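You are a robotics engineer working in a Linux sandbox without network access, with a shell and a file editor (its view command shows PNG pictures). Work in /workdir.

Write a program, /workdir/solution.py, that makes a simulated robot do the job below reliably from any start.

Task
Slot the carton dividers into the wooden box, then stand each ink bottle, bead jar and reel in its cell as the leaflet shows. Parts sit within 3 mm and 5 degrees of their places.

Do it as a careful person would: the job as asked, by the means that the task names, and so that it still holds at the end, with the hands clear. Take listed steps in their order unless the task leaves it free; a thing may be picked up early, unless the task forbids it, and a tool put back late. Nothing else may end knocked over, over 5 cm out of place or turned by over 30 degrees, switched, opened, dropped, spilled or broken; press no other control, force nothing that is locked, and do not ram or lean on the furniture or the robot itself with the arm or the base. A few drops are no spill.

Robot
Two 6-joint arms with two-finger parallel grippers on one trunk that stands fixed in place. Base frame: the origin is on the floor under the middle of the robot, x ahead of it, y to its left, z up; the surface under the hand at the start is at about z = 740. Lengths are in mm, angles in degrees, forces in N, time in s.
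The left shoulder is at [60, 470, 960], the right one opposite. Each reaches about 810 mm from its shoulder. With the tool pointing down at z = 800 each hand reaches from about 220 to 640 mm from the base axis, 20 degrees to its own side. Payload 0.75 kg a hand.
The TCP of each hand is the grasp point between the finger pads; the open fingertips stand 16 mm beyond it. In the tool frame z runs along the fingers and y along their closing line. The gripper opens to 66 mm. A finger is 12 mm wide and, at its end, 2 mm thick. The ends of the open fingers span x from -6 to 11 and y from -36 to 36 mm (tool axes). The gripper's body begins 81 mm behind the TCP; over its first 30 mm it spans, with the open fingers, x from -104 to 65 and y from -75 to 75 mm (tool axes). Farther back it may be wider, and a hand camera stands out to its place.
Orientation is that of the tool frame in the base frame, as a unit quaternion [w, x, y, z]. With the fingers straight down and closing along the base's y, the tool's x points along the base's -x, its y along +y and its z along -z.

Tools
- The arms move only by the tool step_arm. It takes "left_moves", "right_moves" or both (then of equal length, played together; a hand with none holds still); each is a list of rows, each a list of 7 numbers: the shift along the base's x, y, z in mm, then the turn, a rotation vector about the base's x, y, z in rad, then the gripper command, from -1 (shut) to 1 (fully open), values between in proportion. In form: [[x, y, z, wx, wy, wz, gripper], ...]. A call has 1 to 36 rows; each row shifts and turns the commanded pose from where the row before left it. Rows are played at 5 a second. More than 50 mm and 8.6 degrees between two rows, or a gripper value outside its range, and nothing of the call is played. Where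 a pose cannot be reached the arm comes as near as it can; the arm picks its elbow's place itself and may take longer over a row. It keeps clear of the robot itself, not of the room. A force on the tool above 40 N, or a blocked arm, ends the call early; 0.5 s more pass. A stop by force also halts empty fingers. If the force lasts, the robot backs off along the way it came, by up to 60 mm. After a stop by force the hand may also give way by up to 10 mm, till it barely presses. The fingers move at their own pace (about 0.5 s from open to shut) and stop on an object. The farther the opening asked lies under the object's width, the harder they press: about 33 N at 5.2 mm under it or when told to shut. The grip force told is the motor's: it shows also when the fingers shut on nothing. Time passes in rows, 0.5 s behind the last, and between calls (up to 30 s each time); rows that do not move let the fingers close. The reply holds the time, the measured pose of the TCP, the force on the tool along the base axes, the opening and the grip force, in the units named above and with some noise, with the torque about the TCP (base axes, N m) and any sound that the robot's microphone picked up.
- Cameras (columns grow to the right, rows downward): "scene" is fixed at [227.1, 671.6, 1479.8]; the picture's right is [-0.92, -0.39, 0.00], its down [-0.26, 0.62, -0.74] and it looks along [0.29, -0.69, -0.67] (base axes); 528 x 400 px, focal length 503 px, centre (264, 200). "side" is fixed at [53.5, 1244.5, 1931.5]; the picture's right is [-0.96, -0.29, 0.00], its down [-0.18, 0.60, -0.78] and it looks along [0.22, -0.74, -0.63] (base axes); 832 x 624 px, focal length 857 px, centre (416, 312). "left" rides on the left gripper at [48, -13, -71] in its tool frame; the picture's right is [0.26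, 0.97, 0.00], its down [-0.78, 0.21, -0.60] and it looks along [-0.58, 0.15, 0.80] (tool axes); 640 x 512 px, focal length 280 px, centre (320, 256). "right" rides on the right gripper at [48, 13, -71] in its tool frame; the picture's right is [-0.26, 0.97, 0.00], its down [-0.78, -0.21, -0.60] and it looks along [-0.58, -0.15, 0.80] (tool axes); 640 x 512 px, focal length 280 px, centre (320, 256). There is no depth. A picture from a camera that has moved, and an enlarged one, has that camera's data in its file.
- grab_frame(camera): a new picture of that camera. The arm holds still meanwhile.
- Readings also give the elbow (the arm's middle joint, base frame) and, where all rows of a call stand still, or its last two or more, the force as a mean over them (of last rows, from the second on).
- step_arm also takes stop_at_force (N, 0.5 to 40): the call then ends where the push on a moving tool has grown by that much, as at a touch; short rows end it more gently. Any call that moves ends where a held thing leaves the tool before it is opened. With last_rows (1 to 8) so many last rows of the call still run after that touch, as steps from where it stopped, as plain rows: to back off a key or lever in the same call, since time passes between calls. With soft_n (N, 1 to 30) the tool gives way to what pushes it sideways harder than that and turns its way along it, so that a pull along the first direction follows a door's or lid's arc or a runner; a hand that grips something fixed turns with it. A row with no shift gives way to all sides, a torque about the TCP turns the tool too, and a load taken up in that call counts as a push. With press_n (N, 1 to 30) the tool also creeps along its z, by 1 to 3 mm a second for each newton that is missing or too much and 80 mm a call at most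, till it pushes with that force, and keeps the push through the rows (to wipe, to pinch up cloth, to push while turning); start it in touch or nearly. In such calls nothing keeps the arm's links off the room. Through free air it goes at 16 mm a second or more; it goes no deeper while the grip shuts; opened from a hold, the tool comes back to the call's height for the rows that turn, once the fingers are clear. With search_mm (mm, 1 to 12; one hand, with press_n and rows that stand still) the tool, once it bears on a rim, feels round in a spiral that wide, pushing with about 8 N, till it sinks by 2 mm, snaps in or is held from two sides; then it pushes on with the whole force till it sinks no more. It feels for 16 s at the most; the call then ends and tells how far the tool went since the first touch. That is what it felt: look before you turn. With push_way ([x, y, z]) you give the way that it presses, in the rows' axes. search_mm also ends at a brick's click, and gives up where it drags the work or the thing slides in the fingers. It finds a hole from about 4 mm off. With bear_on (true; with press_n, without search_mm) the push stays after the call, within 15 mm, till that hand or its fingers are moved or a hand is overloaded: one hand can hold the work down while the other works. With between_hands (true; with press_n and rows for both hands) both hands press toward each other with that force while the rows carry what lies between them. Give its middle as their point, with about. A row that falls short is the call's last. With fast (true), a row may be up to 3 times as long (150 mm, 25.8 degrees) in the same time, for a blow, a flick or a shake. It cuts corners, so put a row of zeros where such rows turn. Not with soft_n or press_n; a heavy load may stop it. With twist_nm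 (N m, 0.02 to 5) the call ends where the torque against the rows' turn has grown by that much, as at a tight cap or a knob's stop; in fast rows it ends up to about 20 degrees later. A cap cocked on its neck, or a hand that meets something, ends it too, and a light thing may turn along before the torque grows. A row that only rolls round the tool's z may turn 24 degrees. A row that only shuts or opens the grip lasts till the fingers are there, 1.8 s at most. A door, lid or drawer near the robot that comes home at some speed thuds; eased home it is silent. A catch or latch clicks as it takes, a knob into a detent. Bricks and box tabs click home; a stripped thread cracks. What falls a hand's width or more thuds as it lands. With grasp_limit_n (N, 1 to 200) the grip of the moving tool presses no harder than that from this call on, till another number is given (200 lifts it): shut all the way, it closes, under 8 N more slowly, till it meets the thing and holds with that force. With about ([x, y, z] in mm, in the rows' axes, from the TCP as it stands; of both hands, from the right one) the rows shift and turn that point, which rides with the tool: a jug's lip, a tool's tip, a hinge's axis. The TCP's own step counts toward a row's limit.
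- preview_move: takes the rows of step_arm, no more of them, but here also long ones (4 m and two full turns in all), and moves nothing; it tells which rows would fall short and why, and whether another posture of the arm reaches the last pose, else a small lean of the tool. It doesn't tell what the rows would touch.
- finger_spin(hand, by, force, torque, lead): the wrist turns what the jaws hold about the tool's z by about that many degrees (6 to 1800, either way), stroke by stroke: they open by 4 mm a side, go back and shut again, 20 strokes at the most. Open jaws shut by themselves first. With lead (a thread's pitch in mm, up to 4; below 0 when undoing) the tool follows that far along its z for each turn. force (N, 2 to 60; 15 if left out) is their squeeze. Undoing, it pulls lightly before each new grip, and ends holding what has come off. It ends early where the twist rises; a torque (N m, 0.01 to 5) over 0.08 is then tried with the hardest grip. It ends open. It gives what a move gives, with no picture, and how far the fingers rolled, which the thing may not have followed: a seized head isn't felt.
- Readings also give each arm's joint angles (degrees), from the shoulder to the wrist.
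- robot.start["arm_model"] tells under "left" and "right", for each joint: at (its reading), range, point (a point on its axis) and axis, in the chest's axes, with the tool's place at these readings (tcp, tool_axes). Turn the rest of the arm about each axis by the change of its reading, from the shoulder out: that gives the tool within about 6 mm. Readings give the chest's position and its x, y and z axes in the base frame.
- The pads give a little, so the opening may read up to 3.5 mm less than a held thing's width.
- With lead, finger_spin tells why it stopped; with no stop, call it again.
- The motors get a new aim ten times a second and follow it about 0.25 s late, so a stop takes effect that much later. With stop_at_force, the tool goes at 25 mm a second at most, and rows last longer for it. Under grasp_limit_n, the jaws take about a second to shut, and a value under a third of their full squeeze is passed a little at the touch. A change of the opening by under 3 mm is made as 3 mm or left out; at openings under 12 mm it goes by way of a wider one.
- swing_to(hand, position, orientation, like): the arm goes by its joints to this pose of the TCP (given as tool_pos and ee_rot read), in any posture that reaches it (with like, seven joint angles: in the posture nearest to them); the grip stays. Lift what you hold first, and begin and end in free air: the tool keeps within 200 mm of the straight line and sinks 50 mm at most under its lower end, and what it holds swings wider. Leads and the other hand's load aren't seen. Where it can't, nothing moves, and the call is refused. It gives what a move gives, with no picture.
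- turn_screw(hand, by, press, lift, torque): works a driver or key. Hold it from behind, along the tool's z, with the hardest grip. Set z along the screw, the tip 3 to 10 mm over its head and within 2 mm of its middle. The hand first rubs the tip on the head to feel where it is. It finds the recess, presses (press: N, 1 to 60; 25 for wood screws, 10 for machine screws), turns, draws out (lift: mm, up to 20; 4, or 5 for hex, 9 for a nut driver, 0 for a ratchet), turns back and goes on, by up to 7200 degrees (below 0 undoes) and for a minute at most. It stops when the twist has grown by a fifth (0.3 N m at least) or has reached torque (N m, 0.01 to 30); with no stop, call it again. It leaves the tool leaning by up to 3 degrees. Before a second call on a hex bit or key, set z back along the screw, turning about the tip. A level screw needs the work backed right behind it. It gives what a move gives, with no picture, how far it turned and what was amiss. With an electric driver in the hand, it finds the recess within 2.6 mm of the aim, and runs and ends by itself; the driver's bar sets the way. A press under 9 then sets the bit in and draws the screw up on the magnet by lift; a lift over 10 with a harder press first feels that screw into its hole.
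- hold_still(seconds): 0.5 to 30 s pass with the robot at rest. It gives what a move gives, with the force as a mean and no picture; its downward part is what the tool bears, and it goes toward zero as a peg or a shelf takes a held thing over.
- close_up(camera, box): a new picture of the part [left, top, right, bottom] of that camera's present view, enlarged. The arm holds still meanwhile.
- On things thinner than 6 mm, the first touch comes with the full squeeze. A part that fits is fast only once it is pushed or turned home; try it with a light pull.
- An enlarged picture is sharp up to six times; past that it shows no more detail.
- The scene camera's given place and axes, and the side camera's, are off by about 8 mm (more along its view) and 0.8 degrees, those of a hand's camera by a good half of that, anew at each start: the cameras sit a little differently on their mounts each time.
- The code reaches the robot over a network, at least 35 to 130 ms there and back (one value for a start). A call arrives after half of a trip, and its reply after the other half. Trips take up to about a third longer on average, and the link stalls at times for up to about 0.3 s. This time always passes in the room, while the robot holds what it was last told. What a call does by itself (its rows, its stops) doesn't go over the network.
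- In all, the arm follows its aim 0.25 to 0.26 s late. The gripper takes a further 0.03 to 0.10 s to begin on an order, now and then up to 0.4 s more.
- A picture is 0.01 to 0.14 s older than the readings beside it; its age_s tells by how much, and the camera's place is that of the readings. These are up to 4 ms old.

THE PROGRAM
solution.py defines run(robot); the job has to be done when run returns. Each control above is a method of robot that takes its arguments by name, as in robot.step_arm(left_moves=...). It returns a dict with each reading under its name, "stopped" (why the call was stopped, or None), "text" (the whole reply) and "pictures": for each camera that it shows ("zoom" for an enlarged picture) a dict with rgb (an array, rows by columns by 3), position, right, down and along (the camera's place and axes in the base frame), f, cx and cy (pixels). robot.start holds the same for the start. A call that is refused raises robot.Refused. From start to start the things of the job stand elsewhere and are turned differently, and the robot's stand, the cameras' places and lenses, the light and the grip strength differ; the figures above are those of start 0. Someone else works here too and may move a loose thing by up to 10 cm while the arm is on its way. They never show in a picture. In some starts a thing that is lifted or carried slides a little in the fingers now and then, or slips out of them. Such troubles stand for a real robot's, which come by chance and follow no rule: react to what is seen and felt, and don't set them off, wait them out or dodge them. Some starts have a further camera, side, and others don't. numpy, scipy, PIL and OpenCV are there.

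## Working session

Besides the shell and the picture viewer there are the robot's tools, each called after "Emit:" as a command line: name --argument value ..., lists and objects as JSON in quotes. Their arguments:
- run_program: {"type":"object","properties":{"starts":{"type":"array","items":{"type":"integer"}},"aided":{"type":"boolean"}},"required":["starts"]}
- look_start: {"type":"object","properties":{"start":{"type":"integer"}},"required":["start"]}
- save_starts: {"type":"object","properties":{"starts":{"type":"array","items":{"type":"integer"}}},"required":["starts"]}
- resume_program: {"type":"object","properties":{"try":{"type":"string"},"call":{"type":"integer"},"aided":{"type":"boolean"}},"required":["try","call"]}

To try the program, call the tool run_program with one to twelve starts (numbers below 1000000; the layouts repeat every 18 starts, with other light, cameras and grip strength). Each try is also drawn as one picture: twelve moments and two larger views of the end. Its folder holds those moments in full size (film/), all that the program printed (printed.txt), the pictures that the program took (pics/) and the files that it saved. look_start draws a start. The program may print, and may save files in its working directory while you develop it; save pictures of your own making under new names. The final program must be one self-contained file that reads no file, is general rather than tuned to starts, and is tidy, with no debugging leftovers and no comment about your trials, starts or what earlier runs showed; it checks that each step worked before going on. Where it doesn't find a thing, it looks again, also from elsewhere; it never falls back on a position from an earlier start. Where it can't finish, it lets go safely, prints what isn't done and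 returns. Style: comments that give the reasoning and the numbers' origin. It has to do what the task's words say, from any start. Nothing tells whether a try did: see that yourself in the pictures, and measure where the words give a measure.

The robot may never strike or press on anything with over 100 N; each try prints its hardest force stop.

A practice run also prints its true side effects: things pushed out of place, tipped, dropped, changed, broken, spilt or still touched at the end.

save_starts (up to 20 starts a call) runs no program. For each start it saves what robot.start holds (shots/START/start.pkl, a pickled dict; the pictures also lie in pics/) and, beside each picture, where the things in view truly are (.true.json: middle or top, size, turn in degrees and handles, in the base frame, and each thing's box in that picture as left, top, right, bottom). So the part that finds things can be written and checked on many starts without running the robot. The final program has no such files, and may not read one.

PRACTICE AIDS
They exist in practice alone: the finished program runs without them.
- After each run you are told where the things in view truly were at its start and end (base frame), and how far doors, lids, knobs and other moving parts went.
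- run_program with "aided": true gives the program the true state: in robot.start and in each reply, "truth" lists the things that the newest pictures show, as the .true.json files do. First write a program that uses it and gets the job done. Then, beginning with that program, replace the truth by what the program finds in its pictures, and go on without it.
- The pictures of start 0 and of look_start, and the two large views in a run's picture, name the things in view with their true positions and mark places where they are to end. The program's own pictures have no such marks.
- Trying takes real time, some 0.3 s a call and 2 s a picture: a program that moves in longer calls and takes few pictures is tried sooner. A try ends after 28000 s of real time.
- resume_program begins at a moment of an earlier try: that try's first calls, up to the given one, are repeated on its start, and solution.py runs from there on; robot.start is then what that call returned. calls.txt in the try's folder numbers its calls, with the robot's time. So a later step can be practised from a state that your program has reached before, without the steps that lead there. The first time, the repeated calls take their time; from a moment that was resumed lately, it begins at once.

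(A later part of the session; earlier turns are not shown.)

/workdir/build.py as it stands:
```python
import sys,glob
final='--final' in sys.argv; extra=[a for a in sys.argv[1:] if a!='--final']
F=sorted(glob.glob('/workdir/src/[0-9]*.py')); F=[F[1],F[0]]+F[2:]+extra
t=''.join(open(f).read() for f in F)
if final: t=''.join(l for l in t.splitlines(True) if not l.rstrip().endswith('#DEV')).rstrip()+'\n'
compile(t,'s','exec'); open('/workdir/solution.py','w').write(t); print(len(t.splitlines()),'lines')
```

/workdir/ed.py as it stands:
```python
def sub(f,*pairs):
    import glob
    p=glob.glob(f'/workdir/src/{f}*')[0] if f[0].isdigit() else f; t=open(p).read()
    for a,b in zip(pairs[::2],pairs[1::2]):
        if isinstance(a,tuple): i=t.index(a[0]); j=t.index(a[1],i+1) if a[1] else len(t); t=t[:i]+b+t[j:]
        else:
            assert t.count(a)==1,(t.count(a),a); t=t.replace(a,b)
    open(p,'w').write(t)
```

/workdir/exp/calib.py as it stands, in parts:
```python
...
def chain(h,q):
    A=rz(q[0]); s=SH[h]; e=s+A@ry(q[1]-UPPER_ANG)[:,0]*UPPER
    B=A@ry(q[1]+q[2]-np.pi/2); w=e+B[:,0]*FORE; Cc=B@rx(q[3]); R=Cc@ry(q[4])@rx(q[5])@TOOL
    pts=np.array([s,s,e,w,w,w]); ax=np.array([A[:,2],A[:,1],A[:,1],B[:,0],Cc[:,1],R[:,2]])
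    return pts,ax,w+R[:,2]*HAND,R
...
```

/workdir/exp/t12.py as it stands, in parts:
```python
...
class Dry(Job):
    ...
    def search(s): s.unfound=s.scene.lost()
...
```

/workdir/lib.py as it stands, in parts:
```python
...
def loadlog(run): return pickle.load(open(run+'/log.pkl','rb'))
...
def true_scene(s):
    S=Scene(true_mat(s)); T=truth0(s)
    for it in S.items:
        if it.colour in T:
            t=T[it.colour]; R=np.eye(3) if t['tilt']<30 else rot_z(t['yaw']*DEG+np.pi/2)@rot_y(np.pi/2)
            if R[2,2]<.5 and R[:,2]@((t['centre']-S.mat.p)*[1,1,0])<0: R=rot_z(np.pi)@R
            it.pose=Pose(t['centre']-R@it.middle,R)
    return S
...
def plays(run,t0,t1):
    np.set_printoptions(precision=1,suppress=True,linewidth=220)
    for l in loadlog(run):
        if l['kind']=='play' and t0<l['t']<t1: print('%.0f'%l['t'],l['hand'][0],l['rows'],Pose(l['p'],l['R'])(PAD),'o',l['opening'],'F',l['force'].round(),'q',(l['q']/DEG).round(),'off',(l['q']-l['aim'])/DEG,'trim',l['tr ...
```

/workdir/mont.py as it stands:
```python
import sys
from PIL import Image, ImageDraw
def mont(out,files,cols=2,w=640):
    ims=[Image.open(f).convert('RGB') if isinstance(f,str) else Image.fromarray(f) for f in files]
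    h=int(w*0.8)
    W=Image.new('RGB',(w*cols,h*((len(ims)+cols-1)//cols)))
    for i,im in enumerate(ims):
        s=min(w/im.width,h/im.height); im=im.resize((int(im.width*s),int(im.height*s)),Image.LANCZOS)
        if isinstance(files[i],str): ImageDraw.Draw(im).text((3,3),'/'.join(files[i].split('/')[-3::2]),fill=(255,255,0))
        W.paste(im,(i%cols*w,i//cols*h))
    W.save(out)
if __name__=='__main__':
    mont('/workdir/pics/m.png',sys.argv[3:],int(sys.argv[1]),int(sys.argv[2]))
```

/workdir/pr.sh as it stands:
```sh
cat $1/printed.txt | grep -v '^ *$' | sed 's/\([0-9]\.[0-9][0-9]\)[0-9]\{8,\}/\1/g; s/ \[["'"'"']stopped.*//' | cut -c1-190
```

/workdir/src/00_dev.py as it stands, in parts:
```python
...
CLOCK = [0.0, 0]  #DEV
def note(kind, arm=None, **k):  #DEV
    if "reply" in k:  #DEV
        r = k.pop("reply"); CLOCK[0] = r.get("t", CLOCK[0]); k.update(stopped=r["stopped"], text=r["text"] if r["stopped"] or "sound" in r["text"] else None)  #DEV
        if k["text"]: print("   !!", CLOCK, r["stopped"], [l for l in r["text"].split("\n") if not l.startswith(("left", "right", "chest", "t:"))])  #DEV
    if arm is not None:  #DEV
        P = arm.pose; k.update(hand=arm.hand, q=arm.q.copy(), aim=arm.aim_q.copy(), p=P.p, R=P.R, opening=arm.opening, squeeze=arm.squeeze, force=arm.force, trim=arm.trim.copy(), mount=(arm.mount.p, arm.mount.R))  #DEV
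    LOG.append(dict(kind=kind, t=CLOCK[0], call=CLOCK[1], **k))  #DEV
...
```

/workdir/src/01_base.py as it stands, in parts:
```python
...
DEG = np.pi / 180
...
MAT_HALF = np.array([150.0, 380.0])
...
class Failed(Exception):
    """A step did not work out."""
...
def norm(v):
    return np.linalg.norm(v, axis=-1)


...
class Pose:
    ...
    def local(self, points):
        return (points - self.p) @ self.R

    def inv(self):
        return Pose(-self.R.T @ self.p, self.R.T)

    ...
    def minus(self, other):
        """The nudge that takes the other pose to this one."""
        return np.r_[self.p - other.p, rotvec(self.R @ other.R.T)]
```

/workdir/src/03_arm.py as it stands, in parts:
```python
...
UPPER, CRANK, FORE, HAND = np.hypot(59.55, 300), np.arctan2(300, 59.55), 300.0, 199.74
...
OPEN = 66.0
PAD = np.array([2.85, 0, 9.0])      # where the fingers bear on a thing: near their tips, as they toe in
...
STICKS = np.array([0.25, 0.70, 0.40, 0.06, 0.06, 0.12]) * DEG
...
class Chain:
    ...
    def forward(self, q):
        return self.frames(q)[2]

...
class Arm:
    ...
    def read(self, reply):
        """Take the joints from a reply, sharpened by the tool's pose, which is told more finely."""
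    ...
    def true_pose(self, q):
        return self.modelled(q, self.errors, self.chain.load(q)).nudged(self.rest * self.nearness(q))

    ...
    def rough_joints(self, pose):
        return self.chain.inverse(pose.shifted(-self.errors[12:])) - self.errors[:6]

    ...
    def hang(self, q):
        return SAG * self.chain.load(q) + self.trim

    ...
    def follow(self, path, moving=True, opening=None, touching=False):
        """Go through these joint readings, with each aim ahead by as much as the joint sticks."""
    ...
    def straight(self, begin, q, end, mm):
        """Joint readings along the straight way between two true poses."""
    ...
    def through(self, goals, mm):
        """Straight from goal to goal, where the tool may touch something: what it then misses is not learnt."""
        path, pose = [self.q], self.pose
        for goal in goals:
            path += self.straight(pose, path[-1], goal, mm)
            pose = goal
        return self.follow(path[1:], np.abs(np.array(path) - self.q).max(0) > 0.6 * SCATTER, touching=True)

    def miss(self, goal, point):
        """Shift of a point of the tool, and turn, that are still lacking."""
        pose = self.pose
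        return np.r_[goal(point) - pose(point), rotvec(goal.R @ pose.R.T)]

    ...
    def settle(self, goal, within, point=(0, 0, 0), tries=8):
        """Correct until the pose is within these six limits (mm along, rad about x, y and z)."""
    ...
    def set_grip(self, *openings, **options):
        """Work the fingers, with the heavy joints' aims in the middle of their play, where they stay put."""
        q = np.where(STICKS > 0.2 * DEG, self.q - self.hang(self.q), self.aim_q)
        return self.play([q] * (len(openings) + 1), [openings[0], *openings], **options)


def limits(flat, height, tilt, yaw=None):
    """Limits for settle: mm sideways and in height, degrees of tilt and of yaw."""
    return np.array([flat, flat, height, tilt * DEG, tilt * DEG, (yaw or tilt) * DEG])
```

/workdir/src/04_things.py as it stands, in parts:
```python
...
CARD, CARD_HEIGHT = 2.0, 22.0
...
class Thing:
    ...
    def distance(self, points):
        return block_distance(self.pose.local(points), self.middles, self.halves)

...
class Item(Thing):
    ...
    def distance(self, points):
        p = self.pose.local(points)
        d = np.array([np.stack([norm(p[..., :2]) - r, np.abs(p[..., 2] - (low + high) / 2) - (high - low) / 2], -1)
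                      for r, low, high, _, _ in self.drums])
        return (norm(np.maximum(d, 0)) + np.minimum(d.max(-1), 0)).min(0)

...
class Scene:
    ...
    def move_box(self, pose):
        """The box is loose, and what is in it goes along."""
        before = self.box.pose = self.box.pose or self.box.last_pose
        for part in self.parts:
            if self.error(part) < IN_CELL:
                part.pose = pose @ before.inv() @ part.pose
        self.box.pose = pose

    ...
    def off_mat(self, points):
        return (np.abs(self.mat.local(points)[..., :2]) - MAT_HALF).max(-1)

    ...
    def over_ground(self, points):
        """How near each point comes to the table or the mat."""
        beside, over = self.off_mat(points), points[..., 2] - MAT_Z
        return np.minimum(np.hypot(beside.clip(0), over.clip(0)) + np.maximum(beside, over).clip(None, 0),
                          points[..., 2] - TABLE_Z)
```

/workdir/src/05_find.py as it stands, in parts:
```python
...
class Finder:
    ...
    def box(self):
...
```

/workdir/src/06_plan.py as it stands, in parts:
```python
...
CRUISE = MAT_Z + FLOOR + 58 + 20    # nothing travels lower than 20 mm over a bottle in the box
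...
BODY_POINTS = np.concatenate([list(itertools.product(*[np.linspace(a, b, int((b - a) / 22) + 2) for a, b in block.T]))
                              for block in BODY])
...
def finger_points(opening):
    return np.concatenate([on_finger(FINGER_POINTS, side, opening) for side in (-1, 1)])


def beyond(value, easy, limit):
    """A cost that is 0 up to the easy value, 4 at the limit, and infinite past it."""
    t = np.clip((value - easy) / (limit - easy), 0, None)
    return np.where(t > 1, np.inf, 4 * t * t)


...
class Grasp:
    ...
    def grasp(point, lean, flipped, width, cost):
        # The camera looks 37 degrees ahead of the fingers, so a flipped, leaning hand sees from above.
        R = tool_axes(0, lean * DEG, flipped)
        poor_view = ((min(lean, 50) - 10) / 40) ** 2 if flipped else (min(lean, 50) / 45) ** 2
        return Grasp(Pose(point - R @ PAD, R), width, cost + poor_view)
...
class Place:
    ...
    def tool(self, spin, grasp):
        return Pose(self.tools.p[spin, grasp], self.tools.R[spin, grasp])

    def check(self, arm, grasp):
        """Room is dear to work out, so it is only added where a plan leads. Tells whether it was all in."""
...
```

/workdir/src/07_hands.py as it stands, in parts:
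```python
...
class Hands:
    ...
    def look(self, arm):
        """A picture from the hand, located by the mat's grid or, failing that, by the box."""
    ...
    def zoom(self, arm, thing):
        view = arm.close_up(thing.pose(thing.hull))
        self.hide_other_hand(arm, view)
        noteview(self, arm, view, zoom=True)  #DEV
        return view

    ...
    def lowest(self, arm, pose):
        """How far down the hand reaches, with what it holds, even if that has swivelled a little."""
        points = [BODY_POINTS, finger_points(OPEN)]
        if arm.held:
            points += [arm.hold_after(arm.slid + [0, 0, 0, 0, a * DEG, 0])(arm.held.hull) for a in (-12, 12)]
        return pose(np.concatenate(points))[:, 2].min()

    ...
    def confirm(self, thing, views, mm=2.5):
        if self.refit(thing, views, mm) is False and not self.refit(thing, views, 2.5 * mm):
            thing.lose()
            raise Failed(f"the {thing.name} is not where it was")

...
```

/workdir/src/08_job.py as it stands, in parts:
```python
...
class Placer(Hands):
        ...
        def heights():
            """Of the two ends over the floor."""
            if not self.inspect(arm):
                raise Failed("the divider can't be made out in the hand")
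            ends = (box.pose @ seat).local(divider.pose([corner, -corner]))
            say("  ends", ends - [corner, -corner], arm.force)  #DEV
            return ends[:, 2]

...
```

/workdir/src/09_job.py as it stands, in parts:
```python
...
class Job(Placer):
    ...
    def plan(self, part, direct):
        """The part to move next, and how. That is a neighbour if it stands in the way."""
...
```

```bash
cd /workdir && cat runs/013_start0/printed.txt | cut -c1-200 | head -48
```

```text
5/3 p0 move 6.7 [0.0 10.0 80.0 10.0 60.0 20.0] [-0.08 0.13 1.13 -0.52 0.6 -0.11] []
5/4 p0 swing 7.5 [0.0 10.0 80.0 10.0 60.0 20.0] [-0.08 0.39 0.93 -0.51 0.3 0.04] []
5/5 p0 move 8.3 [0.0 10.0 80.0 10.0 60.0 20.0] [-0.08 0.4 0.9 -0.5 0.29 0.1] []
5/6 p0 move 9.2 [3.0 13.0 83.0 13.0 63.0 23.0] [-0.24 0.6 -0.06 -0.22 -0.06 -0.31] []
5/7 p0 move 10.2 [0.0 10.0 80.0 10.0 60.0 20.0] [0.03 1.67 1.25 0.09 0.23 0.24] []
5/8 p0 move 11.1 [-3.0 7.0 77.0 7.0 57.0 17.0] [0.12 1.82 0.64 0.17 0.8 0.2] []
5/9 p0 move 12.2 [0.0 10.0 80.0 10.0 60.0 20.0] [-0.21 0.64 -0.57 -0.21 0.58 -0.3] []
5/10 p0 swing 13.0 [3.0 13.0 83.0 13.0 63.0 23.0] [-0.14 0.36 0.08 -0.27 -0.02 -0.51] []
5/11 p0 swing 13.8 [0.0 10.0 80.0 10.0 60.0 20.0] [0.01 1.69 1.03 0.24 0.45 0.4] []
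5/12 p0 swing 14.7 [-3.0 7.0 77.0 7.0 57.0 17.0] [0.03 1.81 0.72 0.17 0.84 0.38] []
5/13 p0 swing 15.5 [0.0 10.0 80.0 10.0 60.0 20.0] [0.03 0.32 0.15 -0.51 -0.08 -0.13] []
5/14 p0 move 17.4 [0.0 10.0 80.0 10.0 60.0 20.0] [0.36 0.1 1.44 -0.28 0.3 -0.44] []
5/15 p0 swing 18.2 [0.0 10.0 80.0 10.0 60.0 20.0] [0.32 0.49 0.9 -0.09 0.29 -0.49] []
5/16 p0 move 19.0 [0.0 10.0 80.0 10.0 60.0 20.0] [0.32 0.51 0.85 -0.09 0.32 -0.49] []
5/17 p0 move 19.9 [3.0 13.0 83.0 13.0 63.0 23.0] [-0.28 0.53 -0.09 -0.3 0.04 -0.35] []
5/18 p0 move 20.9 [0.0 10.0 80.0 10.0 60.0 20.0] [0.19 1.76 0.94 0.0 0.41 0.52] []
5/19 p0 move 21.9 [-3.0 7.0 77.0 7.0 57.0 17.0] [0.19 1.48 1.67 0.08 -0.11 0.43] []
5/20 p0 move 22.9 [0.0 10.0 80.0 10.0 60.0 20.0] [-0.39 0.31 0.7 -0.09 -0.61 -0.46] []
5/21 p0 swing 23.7 [3.0 13.0 83.0 13.0 63.0 23.0] [-0.16 0.35 0.15 -0.36 -0.12 -0.31] []
5/22 p0 swing 24.6 [0.0 10.0 80.0 10.0 60.0 20.0] [0.13 1.68 1.12 0.06 0.2 0.27] []
5/23 p0 swing 25.4 [-3.0 7.0 77.0 7.0 57.0 17.0] [0.13 1.69 1.06 0.1 0.38 0.31] []
5/24 p0 swing 26.2 [0.0 10.0 80.0 10.0 60.0 20.0] [-0.14 0.26 0.31 -0.2 -0.36 -0.2] []
5/25 p0 move 28.2 [-10.0 45.0 35.0 0.0 45.0 0.0] [-0.0 0.4 1.71 0.47 0.29 -0.03] []
   prev [-10, 66, 30, 0, 45, 0] every row is in reach
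   prev [-10, 67, 30, 0, 45, 0] every row is in reach
   prev [-10, 67.5, 30, 0, 45, 0] every row is in reach
   prev [-10, 68, 30, 0, 45, 0] every row is in reach
   prev [-10, 68.5, 30, 0, 45, 0] every row is in reach
   prev [-10, 69, 30, 0, 45, 0] every row is in reach
   prev [-10, 69.5, 30, 0, 45, 0] every row is in reach
   prev [-10, 70, 30, 0, 45, 0] every row is in reach
   prev [-10, 71, 30, 0, 45, 0] every row is in reach
   prev [-10, 72, 30, 0, 45, 0] left hand would fall short: row 8 (row 8: joint 2 at its end (1 is at the shoulder); short by 10.0 mm and 1.0 degrees; no clear po
   prev [-10, 50, 26, 0, 45, 0] every row is in reach
   prev [-10, 50, 24, 0, 45, 0] every row is in reach
   prev [-10, 50, 22, 0, 45, 0] every row is in reach
   prev [-10, 50, 20, 0, 45, 0] every row is in reach
   prev [-10, 50, 18, 0, 45, 0] every row is in reach
   prev [-10, 50, 16, 0, 45, 0] every row is in reach
   prev [-10, 50, 14, 0, 45, 0] every row is in reach
   prev [-10, 50, 12, 0, 45, 0] every row is in reach
   prev [-10, 30, 50, 0, 118, 0] every row is in reach
   prev [-10, 30, 50, 0, 121, 0] every row is in reach
   prev [-10, 30, 50, 0, 123, 0] every row is in reach
   prev [-10, 30, 50, 0, 124, 0] every row is in reach
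   prev [-10, 30, 50, 0, 125, 0] every row is in reach
   prev [-10, 30, 50, 0, 126, 0] every row is in reach
   prev [-10, 50, 35, 40, 10, 0] every row is in reach
```

```bash
cd /workdir && sh pr.sh runs/011_start1 | grep -v -E 'refit|hold |ends|seat|shut|at grasp|down' | head -60 | cut -c1-140; ./py - <<'E'
from lib import *
np.set_printoptions(precision=1,suppress=True,linewidth=220)
for run in ('runs/011_start1','runs/011_start2','runs/011_start16'):
    L=[l for l in loadlog(run) if l['kind']=='play' and l['t']<1260]
    for h in ('left','right'):
        T=np.array([l['trim'] for l in L if l['hand']==h])/DEG; t=np.array([l['t'] for l in L if l['hand']==h])
        big=t[np.abs(T).max(1)>1.3]
        print(run,h,T.mean(0),T.std(0),np.abs(T).max(0),big[:3])
E
```

```text
4/2 p0 empty 0.0 20.2
11/8 p2 empty 0.0 19.1
50/38 p16 found; lost: []
50/38 p16 long divider L25f x-63 h17>(1.9)
112/71 p33 long divider L25 x-22 h17>(1.4)
157/103 p48 short divider L35 x0 h17>(4.4)
202/137 p63 short divider L30 x0 h17>(0.8)
243/170 p79 short divider L20f x0 h17>(0.1)
271/184 p83 short divider L20f x-1 h20>(0.0)
293/208 p97 behind? red bottle 7.44 7.44
293/208 p97 behind? pink jar 6.71 6.71
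293/208 p97 behind? brown reel inf 12.36
293/208 p97 brown reel L49 x0 h48>575,195(12.4)
326/226 p102 behind? white reel 6.42 9.65
326/226 p102 yellow bottle L28f x0 h50>(0.2)
356/248 p111   placed [-1.11 -0.22 0.02]
358/249 p111 green bottle R40f x0 h50>(1.0)
399/278 p121   placed [0.32 -1.28 0.04]
402/279 p121 red bottle R36f x0 h50>305,-5(7.4)
While bringing the red bottle: the red bottle is not where it was.
444/302 p128 found; lost: []
444/302 p128 red bottle L60 x0 h25>455,195(12.9)
479/320 p133 red bottle L20f x0 h50>(0.1)
514/346 p143   placed [-0.07 -0.31 0.08]
516/347 p143 blue bottle R130 x0 h26>409,-110L(22.7)
540/364 p146 blue bottle R130 x3 h23>409,-110L(17.1)
552/372 p149 blue bottle R60 x0 h25>435,-125(9.4)
587/393 p154 blue bottle R32f x0 h50>(0.3)
635/423 p164   placed [-0.72 1.08 0.01]
637/424 p164 teal jar L40 x0 h43>(2.9)
674/452 p174   placed [0.98 -0.13 0.26]
677/453 p174 purple jar R32f x0 h36>(0.5)
712/480 p184   placed [1.03 0.64 0.11]
715/481 p184 pink jar R0 x0 h36>305,-5(6.7)
747/503 p189 pink jar L12f x0 h36>(0.0)
787/527 p199   placed [-0.3 -0.38 0.11]
790/528 p199 orange jar R24 x0 h36>(0.3)
827/558 p209   placed [1.08 0.45 0.34]
830/559 p209 brown reel L12f x0 h41>(0.0)
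871/583 p219   placed [0.71 -0.66 -0.05]
873/584 p219 grey reel R24f x0 h41>(0.2)
925/616 p229   placed [-0.48 -0.04 -0.06]
927/617 p229 white reel R40 x0 h48>(5.8)
While bringing the white reel: the white reel does not go into its cell.
972/648 p239 white reel R40 x0 h49>(1.1)
While bringing the white reel: the white reel does not go into its cell.
995/672 p249 white reel R40 x0 h50>(1.1)
While bringing the white reel: the white reel does not go into its cell.
1029/697 p259 white reel R36 x0 h50>(3.0)
While bringing the white reel: the white reel does not go into its cell.
1071/722 p269 white reel R37 x0 h50>(2.7)
While bringing the white reel: the white reel does not go into its cell.
1119/746 p279 white reel R40 x0 h52>(0.9)
While bringing the white reel: the white reel does not go into its cell.
While emptying the right hand: row 1 steps farther than a row can; nothing moved.
1186/770 p287 black reel R16 x0 h41>(0.1)
While bringing the black reel: row 1 steps farther than a row can; nothing moved.
1204/787 p289 black reel R16 x0 h41>(0.1)
While bringing the black reel: row 1 steps farther than a row can; nothing moved.
1238/805 p291 black reel R16 x0 h41>(0.1)
runs/011_start1 left [-0.1  0.1  0.3 -0.  -0.1 -0.2] [0.1 0.3 0.4 0.2 0.3 0.2] [0.3 0.7 1.3 0.5 0.8 1.1] [187.8 189.4]
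runs/011_start1 right [-5.5 -1.3 -2.7  1.9  5.  -0.9] [8.6 2.  3.1 2.9 4.3 2.6] [25.7  7.5 11.1 11.7 16.3 10.1] [443.8 463.6 504.7]
runs/011_start2 left [ 0.1  0.1  0.5 -0.  -0.2 -0.1] [0.1 0.3 0.6 0.3 0.3 0.4] [0.3 0.8 2.  1.2 1.1 1.2] [662.  662.8 663.5]
runs/011_start2 right [-0.1  0.1  0.2 -0.1 -0.1  0. ] [0.1 0.2 0.4 0.2 0.3 0.3] [0.4 0.6 1.4 0.6 0.8 0.7] [618.2]
runs/011_start16 left [-0.   0.4 -0.1 -0.1 -0.1  0. ] [0.1 0.2 0.2 0.2 0.2 0.2] [0.3 0.8 0.6 0.5 0.5 0.4] []
runs/011_start16 right [ 0.1  0.2  0.1 -0.1 -0.   0.1] [0.1 0.2 0.2 0.2 0.2 0.2] [0.3 0.6 0.9 0.6 0.7 0.6] []
```

```bash
cd /workdir && ./py - <<'E'
from lib import *
plays('runs/011_start1',400,466)
print()
plays('runs/011_start1',516,530)
print()
plays('runs/011_start1',925,965)
E
```

```text
402 r 7 [560.1   7.6 836.7] o 27.6 F [ 0.  1. -3.] q [ 42.  55.  52.  10.  34. 158.] off [-0.   2.   1.7  0.4 -0.4 -0.7] trim [-0.   0.1  0.2]
404 r 6 [ 644.5 -122.4  842.6] o 66.0 F [ 5.  2. -2.] q [ 28.  54.  51.  14.  41. 148.] off [-0.2  2.1  0.8 -0.1 -0.1 -0.3] trim [-0.   0.1  0.5]
406 r 4 [ 636.  -118.4  824.6] o 35.0 F [-6. -4.  0.] q [ 29.  55.  53.  15.  39. 148.] off [-0.2  0.3  1.4 -0.  -0.3  0. ] trim [-0.2  0.1  0.2]
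407 r 1 [ 640.7 -118.2  827.2] o 35.0 F [ 2.  1. -1.] q [ 29.  55.  53.  14.  38. 148.] off [-0.1  1.2  1.1  0.1 -0.3 -0.4] trim [-0.1 -0.   0.7]
408 r 4 [ 639.9 -116.   805.3] o 35.0 F [-5. -1.  2.] q [ 29.  57.  53.  17.  36. 146.] off [ 0.3  0.1  1.7  0.4 -0.4 -0.5] trim [-0.1 -0.   0.7]
409 r 1 [ 639.7 -118.2  800.2] o 35.0 F [-4. -2.  1.] q [ 29.  58.  53.  16.  36. 146.] off [-0.   0.2  1.3  0.6 -0.2 -0.9] trim [-0.  -0.2  0.8]
411 r 4 [ 640. -119.  799.] o 19.5 F [-0. -0.  0.] q [ 29.  58.  53.  15.  36. 147.] off [ 0.1  1.   1.4 -0.1 -0.5 -0.3] trim [-0.  -0.3  0.8]
414 r 10 [ 639.5 -119.3  879.2] o 19.5 F [ 5.  2. -4.] q [ 29.  52.  48.  11.  47. 152.] off [-0.3  2.4  1.1  0.3  0.2 -0.6] trim [-0.  -0.3  0.8]
416 l 9 [368.4 361.  972.7] o 65.7 F [ 5. -1. -0.] q [-18.  -2. 107.  -1.  75.   1.] off [-0.   0.9  0.6 -0.2 -0.5  0. ] trim [-0.3  0.1  0.3]
424 r 36 [372.  -13.6 888.5] o 19.5 F [ 4.  9. -2.] q [ 65.  36.  71. -31.  61. -33.] off [-0.2  2.1  0.1  0.5  0.3  0.2] trim [-0.   0.1  0.5]
427 r 13 [305.6  -3.9 887.2] o 19.5 F [-0.  2.  2.] q [ 76.  34.  81. -44.  61. -87.] off [-0.2  0.6 -0.   0.5  0.3 -0.2] trim [-0.   0.1  0.5]
430 r 10 [305.   -3.7 812.5] o 19.5 F [-1. -1.  4.] q [ 76.  41.  84. -48.  54. -79.] off [ 0.4 -0.6 -0.2  1.   1.4 -1.3] trim [0.  0.3 0.2]
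432 r 9 [305.8  -3.9 812.2] o 19.5 F [-1.  2.  4.] q [ 76.  41.  84. -48.  53. -79.] off [ 0.5 -2.3 -0.5  1.6  3.1 -3. ] trim [ 0.1 -0.2  0. ]
434 r 4 [308.8   4.4 830.1] o 27.6 F [ 2.  2. -2.] q [ 76.  39.  83. -48.  53. -79.] off [ 0.  -0.6 -0.6  1.7  3.1 -3.1] trim [ 0.1 -0.2  0. ]
436 r 4 [312.    7.5 863.3] o 27.6 F [ 0.  1. -4.] q [ 76.  37.  81. -47.  57. -83.] off [ 0.1  0.  -0.9  1.1  2.9 -2.5] trim [ 0.1 -0.2  0. ]
441 r 18 [309.5 -24.9 979.5] o 65.7 F [ 1.  2. -4.] q [ 61.  32.  57.  -3.  88. -23.] off [ 0.2  3.1 -6.4  0.   7.  -1.1] trim [ 0.1 -0.7 -0.5]
444 r 10 [287.9 -10.2 981.3] o 65.7 F [4. 9. 2.] q [65. 33. 55. -6. 88. 46.] off [-0.6  2.6 -6.3  1.1  6.2 -1.2] trim [ 0.  -0.2 -1. ]
450 l 12 [341.9   7.7 838.3] o 65.7 F [ 2. -1.  2.] q [-47.  59.  41. -28.  94. -63.] off [-0.1  0.4  1.3  0.3 -0.6  0.5] trim [-0.  -0.1  0.4]
451 l 3 [345.2  10.9 827.6] o 45.6 F [-6.  6.  1.] q [-46.  60.  41. -28.  94. -63.] off [-0.2  0.5  0.9  0.1 -0.1 -0.3] trim [-0.2 -0.1  0.5]
452 l 1 [344.6   9.8 826.3] o 45.6 F [ 4. -5. -1.] q [-46.  60.  41. -29.  94. -63.] off [-0.1  1.1  1.3  0.3 -0.6 -0.1] trim [-0.1 -0.   0.4]
455 l 9 [344.3   7.9 758.4] o 45.6 F [-8.  8.  2.] q [-47.  66.  41. -28.  88. -60.] off [ 0.1  0.8  0.6  0.2  0.  -0.5] trim [-0.1 -0.1  0.6]
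456 l 1 [344.1   8.7 755.5] o 45.6 F [-5.  6.  2.] q [-47.  67.  41. -28.  88. -59.] off [-0.1  0.7  0.5  0.  -0.2 -0.3] trim [-0.1  0.1  0.2]
457 l 4 [344.3   9.2 753.9] o 31.0 F [-2.  0. -0.] q [-47.  67.  41. -28.  87. -60.] off [-0.1  1.4  0.8  0.2 -0.5 -0.3] trim [-0.1  0.2  0.2]
460 l 11 [343.7  10.9 848.1] o 31.0 F [ 0. -2. -3.] q [-47.  59.  39. -28.  97. -64.] off [-0.1  2.2  1.6  0.3 -0.6  0.4] trim [-0.1  0.2  0.2]
464 r 13 [ 368.2 -357.3  993.9] o 65.7 F [5. 2. 2.] q [ 22.  -3. 104.  -4.  77.   0.] off [ 0.4  0.7 -4.9  0.3  6.5  0.1] trim [-0.2  0.6 -1.8]

520 r 12 [ 734.2 -274.9  850.9] o 65.7 F [-11.  -5.   1.] q [ 21.  59.  40. -21.  43.  27.] off [-0.1 -0.4 -2.6  3.3  5.1 -4. ] trim [ 0.  -0.1 -2.8]
522 r 4 [ 732.  -270.9  829.9] o 45.6 F [-1. -2.  2.] q [ 21.  61.  41. -22.  41.  28.] off [-0.4 -0.4 -2.8  3.6  4.7 -4. ] trim [-0.2 -0.5 -3.1]
522 r 1 [ 733.3 -271.9  829.5] o 45.6 F [3. 2. 1.] q [ 21.  61.  41. -23.  41.  28.] off [-0.2 -0.6 -2.2  3.6  4.3 -4.1] trim [-0.2 -0.7 -3. ]
524 r 1 [ 732.3 -273.7  826.2] o 45.6 F [-6. -2.  1.] q [ 21.  61.  41. -23.  41.  29.] off [-0.1 -0.5 -2.4  3.6  5.  -4.1] trim [-0.2 -1.1 -2.9]
524 r 1 [ 733.9 -273.5  827.6] o 45.6 F [-2. -1.  0.] q [ 21.  61.  41. -24.  40.  30.] off [-0.1  0.2 -2.4  3.8  4.9 -4.2] trim [-0.2 -1.1 -2.9]
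527 r 9 [ 733.4 -272.3  765.4] o 45.6 F [-0. -1.  2.] q [ 21.  67.  42. -26.  33.  33.] off [ 0.1 -2.2  0.1  4.1  3.7 -4.6] trim [-0.2 -1.1 -2.9]
528 r 1 [ 732.5 -273.1  758.3] o 45.6 F [-10.  -5.   2.] q [ 21.  67.  42. -27.  33.  34.] off [-0.1 -2.1  0.7  4.1  3.1 -4.5] trim [-0.1 -1.6 -2.1]
529 r 1 [ 730.1 -274.8  750.3] o 45.6 F [5. 2. 1.] q [ 21.  68.  44. -28.  32.  35.] off [-0.1 -1.8  0.4  4.5  3.  -4.8] trim [-0.1 -2.1 -1.6]
530 r 1 [ 731.8 -275.9  753.8] o 45.6 F [-10.  -4.   3.] q [ 21.  68.  42. -28.  34.  35.] off [-0.1 -2.2  1.1  3.5  2.8 -3.4] trim [-0.1 -2.2 -1.3]

927 r 7 [469.9  10.3 835.6] o 38.8 F [ 2.  0. -3.] q [  53.   50.   56.  -13.   51. -161.] off [-0.1  0.8 -1.6 -0.   3.5 -0.4] trim [-0.  -2.3 -0.9]
935 r 32 [626.1 -31.9 833.3] o 65.7 F [-3. -2.  1.] q [39. 67. 28. -5. 47.  1.] off [ 0.2  2.  -7.4  1.1  8.  -1.4] trim [-0.  -1.8 -1.4]
937 r 3 [627.6 -31.9 828. ] o 45.6 F [ 8.  6. -1.] q [39. 67. 29. -5. 45.  2.] off [-0.3  2.9 -7.   1.3  7.6 -1.4] trim [-0.1 -1.3 -2.2]
939 r 5 [626.6 -33.  806.1] o 45.6 F [3. 1. 2.] q [39. 67. 34. -6. 40.  2.] off [-0.1 -0.  -3.9  1.4  6.2 -1.4] trim [-0.1 -0.5 -2.7]
940 r 1 [626.3 -33.  803.2] o 45.6 F [6. 4. 0.] q [39. 67. 34. -6. 39.  2.] off [-0.1  0.7 -4.6  1.6  6.9 -1.6] trim [-0.1 -0.6 -3.2]
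940 r 1 [626.  -33.1 801.1] o 45.6 F [5. 3. 0.] q [39. 67. 35. -6. 38.  2.] off [-0.1  0.7 -4.7  1.9  6.9 -2. ] trim [-0.1 -0.6 -3.7]
941 r 1 [626.5 -34.5 797.4] o 45.6 F [ 6.  4. -1.] q [39. 67. 35. -6. 37.  2.] off [-0.1  0.7 -4.4  1.7  6.6 -2.2] trim [-0.1 -0.6 -4.2]
942 r 1 [627.  -34.8 797.5] o 45.6 F [ 4.  3. -0.] q [39. 67. 35. -7. 37.  3.] off [-0.1  0.7 -3.8  1.   6.4 -1.4] trim [-0.1 -0.6 -4.4]
943 r 1 [627.1 -31.6 799.3] o 45.6 F [ 2.  2. -1.] q [39. 67. 35. -6. 37.  2.] off [-0.1  0.7 -3.9  1.3  6.1 -1.2] trim [-0.1 -0.6 -4.4]
945 r 4 [627.7 -31.6 799.7] o 30.7 F [ 7.  5. -0.] q [39. 67. 35. -6. 36.  3.] off [-0.1  0.7 -3.8  1.3  6.  -1.1] trim [-0.1 -0.6 -4.4]
948 r 10 [634.  -26.3 903.6] o 30.7 F [-7. -6.  0.] q [39. 65. 19. -5. 53.  2.] off [ -0.1   5.2 -14.    1.5  11.4  -1.6] trim [-0.1 -0.6 -4.4]
950 l 10 [367.6 359.2 973.7] o 66.0 F [ 3. -2. -0.] q [-19.  -2. 107.  -1.  75.   2.] off [-0.3  1.2  0.2 -0.3 -0.2  0. ] trim [-0.1  0.4  0.1]
951 r 7 [623.8 -10.9 909.9] o 30.7 F [-5. -4.  0.] q [40. 67. 15. -5. 55.  1.] off [-13.8  11.9 -28.4  -6.3  17.8  10.3] trim [-0.1 -0.1 -4.9]
954 l 9 [484.2  90.4 982.8] o 66.0 F [-5.  4. -1.] q [-40.  21.  81.  -2.  43.   2.] off [ 0.1  0.2  1.4 -0.2  0.  -0.4] trim [-0.1  0.2  0.1]
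955 l 3 [ 457.2  114.3 1017.5] o 66.0 F [ 6. -5.  2.] q [-40.  13.  86.  -2.  45.   2.] off [ 0.3  1.6  0.3 -0.3  0.2  0.2] trim [-0.1  0.1  0.3]
957 r 25 [623.9 -10.4 910.1] o 30.4 F [-2. -2.  2.] q [40. 68. 13. -5. 56.  1.] off [-14.3   9.3 -34.1  -7.5  26.   11.7] trim [-0.6  0.7 -5.7]
958 r 3 [623.5 -10.7 909.3] o 30.4 F [-2. -0.  2.] q [40. 68. 13. -5. 56.  1.] off [-14.8   4.7 -15.8  -5.6   2.3   8.7] trim [-1.4  1.2 -6.2]
959 r 2 [614.9 -10.4 895.5] o 30.4 F [11. 10. -0.] q [41. 64. 23. -4. 52.  1.] off [-15.3   1.2  -6.1  -5.6  -2.7   9. ] trim [-2.2  2.  -7. ]
960 r 4 [597.  -24.8 886.6] o 30.4 F [ 9.  9. -2.] q [41. 51. 52. -4. 33.  2.] off [-15.8  -1.3  -1.6  -6.1  -4.6  10.3] trim [-2.7  1.5 -6.6]
962 r 3 [584.3 -20.8 866.8] o 30.4 F [ 8.  7. -2.] q [41. 48. 64. -1. 18. -0.] off [-16.6  -2.6   0.7  -4.9  -5.3  11.2] trim [-3.5  1.  -6.1]
```

```bash
cd /workdir
./py - <<'E'
from ed import sub
sub('00', ('        r = k.pop("reply")','    if arm is not None'), '''        r = k.pop("reply"); CLOCK[0] = r.get("t", CLOCK[0]); odd = [l for l in r["text"].split("\\n") if l and not l.startswith(("left_", "right_", "chest", "t:", "left joints", "right joints", "stops so far", "hardest press"))]  #DEV
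        k.update(stopped=r["stopped"], text=odd); STOPS[0] += bool(r["stopped"])  #DEV
        if odd: print("   !!", CLOCK, odd)  #DEV
        if CLOCK[0] > 1900 or STOPS[0] > 6: raise Abort()  #DEV
''', 'NPIC = [0]  #DEV\n', 'NPIC = [0]; STOPS = [0]  #DEV\nclass Abort(Exception): pass  #DEV\n')
sub('03',
'''SAG = np.array([0, 0.095, 0.095, 0.6, 0.5, 0]) * DEG       # how far it hangs under its aim, per N m
''','''SAG = np.array([0, 0.095, 0.095, 0.6, 0.5, 0]) * DEG       # how far it hangs under its aim, per N m
RANGES = np.array([[-174.5, -103, 14, -174.5, -104, -174.5], [174.5, 69.8, 177, 174.5, 125.5, 174.5]]) * DEG
''',
'''Out of reach, the arm comes out straight."""''','''Out of reach, the arm is all but stretched."""''',
'UPPER + FORE - 1e-6)','UPPER + FORE - 1.5)',
'''        self.aim_q = self.q - self.hang(self.q)
        self.aim = self.chain.forward(self.aim_q)
        self.grip = OPEN
''','''        self.aim_q, self.aim_known = self.q, False        # rows count from the aim, which no reading tells
        self.grip = OPEN
''',
('    def play(self','    def follow'),'''    def renew_aim(self):
        """Tell the robot outright to stay where it is. If it refuses, that is still the best guess of its aim."""
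        self.aim_q = q = np.clip(self.q - self.hang(self.q), *RANGES)
        pose, s = self.chain.forward(q), self.sign
        with suppress(self.robot.Refused):
            reply = self.robot.swing_to(hand=self.hand, position=pose.p.tolist(),
                                        orientation=np.roll(Rotation.from_matrix(pose.R).as_quat(), 1).tolist(),
                                        like=np.degrees([s * q[0], q[1], 0, q[2], s * q[3], q[4], s * q[5]]).tolist())
            self.read(reply)
            note("swing", self, reply=reply)  #DEV
            self.aim_known = not reply["stopped"]

    def play(self, aims, grips):
        """Send joint aims and openings, one a row. Gives what went wrong, if anything did."""
        self.view = None
        for first in range(0, len(aims), 36):
            sent = np.clip(aims[first:first + 36], *RANGES)
            poses = [self.chain.forward(q) for q in [self.aim_q, *sent]]
            rows = [[*pose.minus(before).tolist(), float(np.clip(2 * grip / OPEN - 1, -1, 1))]
                    for before, pose, grip in zip(poses, poses[1:], grips[first:])]
            reply = self.robot.step_arm(**{self.hand + "_moves": rows})
            self.aim_q, self.grip = sent[-1], grips[first + len(rows) - 1]
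            self.read(reply)
            self.partner.read(reply)
            note("play", self, reply=reply, rows=len(rows))  #DEV
            if reply["stopped"] or "out of reach" in reply["text"]:     # either way, the robot has changed its aim
                self.aim_known = False
                self.renew_aim()
                return str(reply["stopped"] or "out of reach")
        return None

''',
'''        begin, last, way, aims = self.q, self.q, np.zeros(6), []
''','''        if not self.aim_known:
            self.renew_aim()
        begin, last, way, aims = self.q, self.q, np.zeros(6), []
''',
('''            miss = self.q - last
''','''    def between'''),'''            miss, slid = self.q - last, way * (self.q - begin) > 0.06 * DEG
            note("miss", self, miss=miss)  #DEV
            share = np.where(slid, 0.5, np.where(way != 0, 0.8, 0.3))
            self.trim = np.clip(self.trim + share * np.clip(miss, -DEG, DEG), -1.8 * DEG, 1.8 * DEG)
            if np.abs(miss).max() > 5 * DEG:        # twice what friction and lag explain
                self.aim_known = False
                return "it did not arrive"
        return stopped

''',
('    def set_grip','def limits'),'''    def set_grip(self, *openings):
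        """Work the fingers, with the heavy joints' aims in the middle of their play, where they stay put."""
        if not self.aim_known:
            self.renew_aim()
        q = self.aim_q + (STICKS > 0.2 * DEG) * np.clip(self.q - self.hang(self.q) - self.aim_q, -2 * DEG, 2 * DEG)
        return self.play([q] * (len(openings) + 1), [openings[0], *openings])


''')
sub('01','from contextlib import contextmanager','from contextlib import contextmanager, suppress')
sub('04','''MOUTH = 2.9                         # half the width of the funnel that each groove and slot begins with
''','', "self.home = None            # its place in the box's frame", "self.home = None            # a part's place in the box's frame; for the box, where it was found")
sub('05','''                self.scene.move_box(pose)
                return
''','''                self.scene.move_box(pose)
                box.home = pose
                return
''')
sub('06',
'''REGRASP, HAND_OVER =''','''PLATE = np.array([180.0, 833.0])    # x of the front and z of the top of the plate that the arms stand on
REGRASP, HAND_OVER =''',
('def room_cost','def arm_balls'),'''def plate_cost(arm, q):
    """Reckoned by the readings, which put the gripper's body up to 25 mm from where it is."""
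    return beyond(norm((arm.chain.forward(q)(BODY_POINTS)[:, ::2] - PLATE).clip(0)).min(), 55, 28)


def room_cost(scene, arm, tool, opening, *but):
    """How tight it is around the hand."""
    fingers, body = tool(finger_points(opening)), tool(BODY_POINTS)
    x, y, z = scene.mat.local(body).T
    easel = np.maximum(MAT_HALF[0] + 20 + 0.4 * z - x, np.abs(y) - 200)     # the leaflet leans behind the mat
    rags = np.maximum(MAT_HALF[1] + 15 - np.abs(y), z - 55)                 # and rags lie off its ends
    return (beyond(scene.distance(fingers, *but).min(), 7, 1.5) + beyond(scene.over_ground(fingers).min(), 5, 1.5)
            + beyond(np.min([scene.distance(body, *but), scene.over_ground(body), easel, rags]), 22, 3)
            + plate_cost(arm, arm.rough_joints(tool)))


''',
'self.scene, self.thing, self.grasps = scene, thing, grasps','self.scene, self.arms, self.thing, self.grasps = scene, arms, thing, grasps',
'''room_cost(self.scene, self.tool(spin, grasp), self.grasps[grasp].width + 2 * self.gape, self.thing)''',
'''room_cost(self.scene, self.arms[arm], self.tool(spin, grasp),
                                         self.grasps[grasp].width + 2 * self.gape, self.thing)''',
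'''        if np.isfinite(cost) and tool.p[2] > CRUISE + 16:''','''        if np.isfinite(cost) and tool.p[2] > CRUISE + 16 and plate_cost(arm, arm.rough_joints(tool)) < 1:''')
sub('07','''            if min(self.lowest(arm, arm.true_pose(q)) for q in across) > CRUISE - 6:
''','''            if all(self.lowest(arm, arm.true_pose(q)) > CRUISE - 6 and plate_cost(arm, q) < np.inf for q in across):
''',
'''        arm.settle(thing.pose @ grasp.tool, limits(0.8, 1.8, 1.2), PAD, 5)
''','''        self.settle(arm, thing.pose @ grasp.tool, limits(0.8, 1.8, 1.2), PAD, 5)
''',
'''        arm.settle(over, limits(hop.gape / 4, 4, 1.5), PAD, 4)
''','''        self.settle(arm, over, limits(hop.gape / 4, 4, 1.5), PAD, 4)
''',
'''    def rise(self''','''    def settle(self, arm, goal, within, point, tries):
        """Correct until that point of the tool is within six limits. After so many tries, 3 mm more will do."""
        for n in range(2 * tries):
            if np.all(np.abs(arm.miss(goal, point)) < within + limits(1, 3, 1) * (n >= tries)):
                return
            self.check(arm, arm.nudge(goal, within, point))
            note("settle", arm, miss=arm.miss(goal, point), n=n, tries=tries)  #DEV
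        raise Failed(f"the {arm.hand} hand does not get to its place")

    def rise(self''')
sub('07','After so many tries, 3 mm more will do.','After so many tries, a little more will do.')
sub('03',('    def settle(self','    def set_grip'),'',
'def nudge(self, goal, within, point=(0, 0, 0), rows=1):','def nudge(self, goal, within, point):',
'''        step = min(plans, key=lambda plan: plan[0])[1]
        return self.follow([self.q + step * (i + 1) / rows for i in range(rows)])
''','''        return self.follow([self.q + min(plans, key=lambda plan: plan[0])[1]])
''')
sub('08','arm.settle(tool(1.5, 5, 16),','self.settle(arm, tool(1.5, 5, 16),','arm.settle(tool(CARD_HEIGHT + 9),','self.settle(arm, tool(CARD_HEIGHT + 9),','arm.settle(tool(0.5),','self.settle(arm, tool(0.5),',
'''            raise Failed("the divider does not go into its grooves")
''','''            raise Failed("the divider does not go into its grooves")
        if norm(box.pose.p - box.home.p) > 1.2:     # the loose box has been drawn along: bring it back by the divider
            self.check(arm, arm.through([box.home @ box.pose.inv() @ arm.pose], 1))
            heights()
''',
'''            views = [self.look(arm)]
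            self.confirm(box, views, 1.2)
            self.confirm(item, views)
''','''            views = [self.zoom(arm.partner, item), self.look(arm)]
            self.confirm(box, views, 1.2)
            self.confirm(item, views, 1.5)
''')
sub('09','''    finally:  #DEV
''','''    except Abort:  #DEV
        print("ABORTED")  #DEV
    finally:  #DEV
''')
E
grep -n "\.aim\b" src/*.py lib.py exp/t12.py; cat exp/t12.py; ./py - <<'E'
from lib import *
for s in range(18):
    S=true_scene(s)
    print(s,[(i.colour,*np.round(S.mat.local(i.centre)[:2]).astype(int).tolist(),'' if i.stands else 'L') for i in S.items if i.pose and S.off_mat(i.centre)>-5])
E
```

```text
from lib import *
import time
class Dry(Job):
    def recover(s): pass
    def search(s): s.unfound=s.scene.lost()
    def check_box(s): pass
    def know_hand(s,a): pass
    def carry_out(s,part,hop):
        if isinstance(part,Item): O.append(part.name.split()[0]+':'+hopstr(hop).replace(' x0','').replace(' h17','').replace(' ',''))
        for a in s.arms: a.held=None
        part.pose=hop.end
        if isinstance(part,Divider) and not hop.last:
            t=hop.arm.partner; h=plan_taking_over(s.scene,t,part,hop.end,hop.end@hop.grasp.tool); part.pose=h.start
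            t.held,t.width,t.gripped=part,2.,h.grasp.tool.inv()
FakeRobot.Refused=KeyError
import lib; lib.say=lambda *a: O.append('[%s %.1f %.1f]'%(a[1].split()[0],a[2],a[3]))
for s in map(int,sys.argv[1:]):
    S,A=full_scene(s); t0=time.time(); O=[]; J=Dry(FakeRobot(s),S); J.work()
    print(s,*O,'UNDONE',[p.name for p in J.undone() if p.pose],'%.0fs'%(time.time()-t0),flush=True)
0 [('yellow', -217, 5, '')]
1 [('yellow', -228, 53, ''), ('blue', 202, -310, 'L'), ('black', -200, -292, '')]
2 [('yellow', -205, -177, 'L'), ('green', 80, -418, 'L'), ('black', -146, -289, '')]
3 [('yellow', -194, -123, 'L'), ('green', 24, -425, 'L'), ('pink', -202, -270, 'L'), ('black', -168, -358, '')]
4 [('yellow', -253, -64, ''), ('green', 194, -338, 'L')]
5 [('green', 169, -265, ''), ('pink', -168, -348, '')]
6 [('yellow', -210, -15, ''), ('green', 203, -294, 'L'), ('pink', -168, -240, '')]
7 [('yellow', -241, -14, ''), ('pink', -249, -249, '')]
8 [('yellow', -201, -16, '')]
9 [('yellow', -147, -11, '')]
10 [('yellow', -254, -116, ''), ('blue', 127, -378, ''), ('pink', -224, -271, '')]
11 [('green', 195, -350, 'L'), ('black', -207, -242, '')]
12 [('yellow', -147, -79, ''), ('blue', 167, -304, '')]
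13 [('yellow', -263, -30, ''), ('pink', -194, -367, 'L'), ('grey', 48, -419, 'L'), ('black', -197, -270, 'L')]
14 [('yellow', -169, -102, ''), ('grey', 189, -343, 'L'), ('black', -193, -333, 'L')]
15 [('yellow', -205, -73, ''), ('green', 80, -377, ''), ('pink', -244, -212, '')]
16 [('yellow', -146, -105, ''), ('black', -260, -276, '')]
17 [('yellow', -240, -97, ''), ('pink', -230, -292, ''), ('grey', 189, -344, 'L'), ('black', -222, -230, '')]
```

```bash
cd /workdir && (./py exp/t12.py 0 1 2 3 4 5 6 7 8 > /tmp/a.txt 2>&1 & ./py exp/t12.py 9 10 11 12 13 14 15 16 17 > /tmp/b.txt 2>&1; wait); cat /tmp/a.txt /tmp/b.txt | python3 -c "
import sys,re
for l in sys.stdin:
    w=l.split(); print(' '.join(x for x in w if not re.search(r'>\([0-5]\.\d\)$',x)))"; ./py mont.py 3 520 shots/2/pics/000_scene.png shots/3/pics/000_scene.png shots/13/pics/000_scene.png
```

```text
0 [red 7.3 11.1] red:R46h54>(7.3) UNDONE [] 9s
1 [red 7.4 7.4] [pink 6.7 6.7] [brown inf 11.6] brown:L48h41>464,194(11.8) red:R36fh50>314,4(7.4) blue:R130fh26>419,-110L(23.6) blue:R60h25>444,-125(9.6) pink:R0h36>314,4(6.7) UNDONE [] 16s
2 [red 7.0 7.0] [brown inf 13.3] brown:L52h48>464,244(13.3) yellow:R48fh26>434,-75(11.1) green:R80fh26>463,-75L(18.8) green:R36fh26>434,-75(8.3) red:R36fh50>434,-75(7.0) pink:R0h36>314,4(6.7) UNDONE [] 24s
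3 yellow:R48fh26>434,-185(10.4) green:R90fh26>459,-199L(18.2) green:R36fh26>434,-185(8.5) pink:R52fh26>444,-225(16.1) UNDONE [] 24s
4 green:R120fh26>434,-194L(25.7) green:R60h25>434,-165(9.5) UNDONE [] 17s
5 UNDONE [] 7s
6 [brown 8.4 13.7] grey:R20fh41>444,-175(6.3) green:R130h26>505,-315L(35.6) green:R60h25>314,4(19.1) brown:L52fh41>(8.4) UNDONE [] 19s
7 [teal 12.8 12.5] [white 9.5 10.9] teal:R49h43>(12.8) white:R46h48>(9.5) UNDONE [] 17s
8 [brown 9.5 10.7] brown:R46h48>(9.5) UNDONE [] 12s
9 [purple 6.5 9.5] purple:R46h43>(6.5) UNDONE [] 21s
10 [red 7.6 7.6] [teal 7.7 10.0] [purple inf 12.7] purple:L49h43>464,244(12.7) red:R40fh50>444,-75(7.6) teal:R46h43>(7.7) UNDONE [] 13s
11 grey:R8fh41>434,-235(6.3) green:R120h26>450,69L(26.3) green:L48fh26>464,94(9.5) UNDONE [] 19s
12 UNDONE [] 7s
13 [teal 9.6 12.7] [white 7.2 6.8] teal:R49h43>(9.6) pink:R90fh26>465,-137L(18.3) pink:R36fh26>314,4(8.6) grey:R90fh26>470,-75L(18.0) grey:R36fh26>444,-75(8.4) white:R32fh41>314,4(7.2) black:R48fh26>444,-75(10.1) UNDONE [] 28s
14 [red 6.8 6.8] [teal inf 14.7] teal:L52h43>464,194(14.7) red:R16fh50>314,4(6.8) grey:R130h26>467,-208L(23.1) grey:R36fh26>444,-125(8.3) black:R48fh26>444,-125(12.5) UNDONE [] 20s
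15 UNDONE [] 6s
16 UNDONE [] 6s
17 [teal 6.9 11.0] teal:R43h43>(6.9) grey:R130h26>467,-188L(22.1) grey:R36fh26>444,-175(8.3) UNDONE [] 17s
```

View /workdir/pics/m.png

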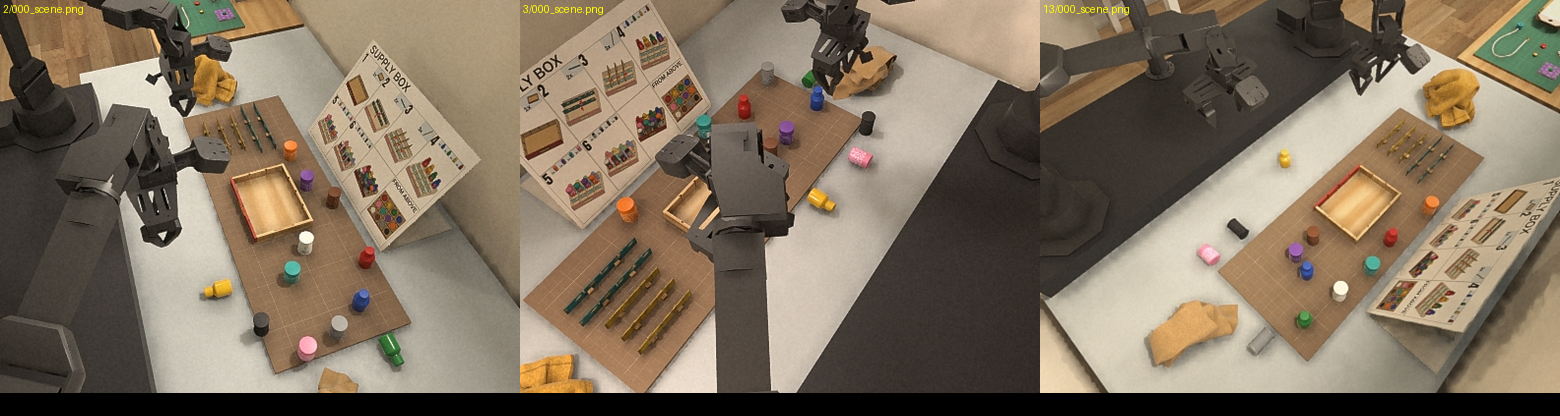

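```bash
cd /workdir && python3 build.py
```

```text
2130 lines
```

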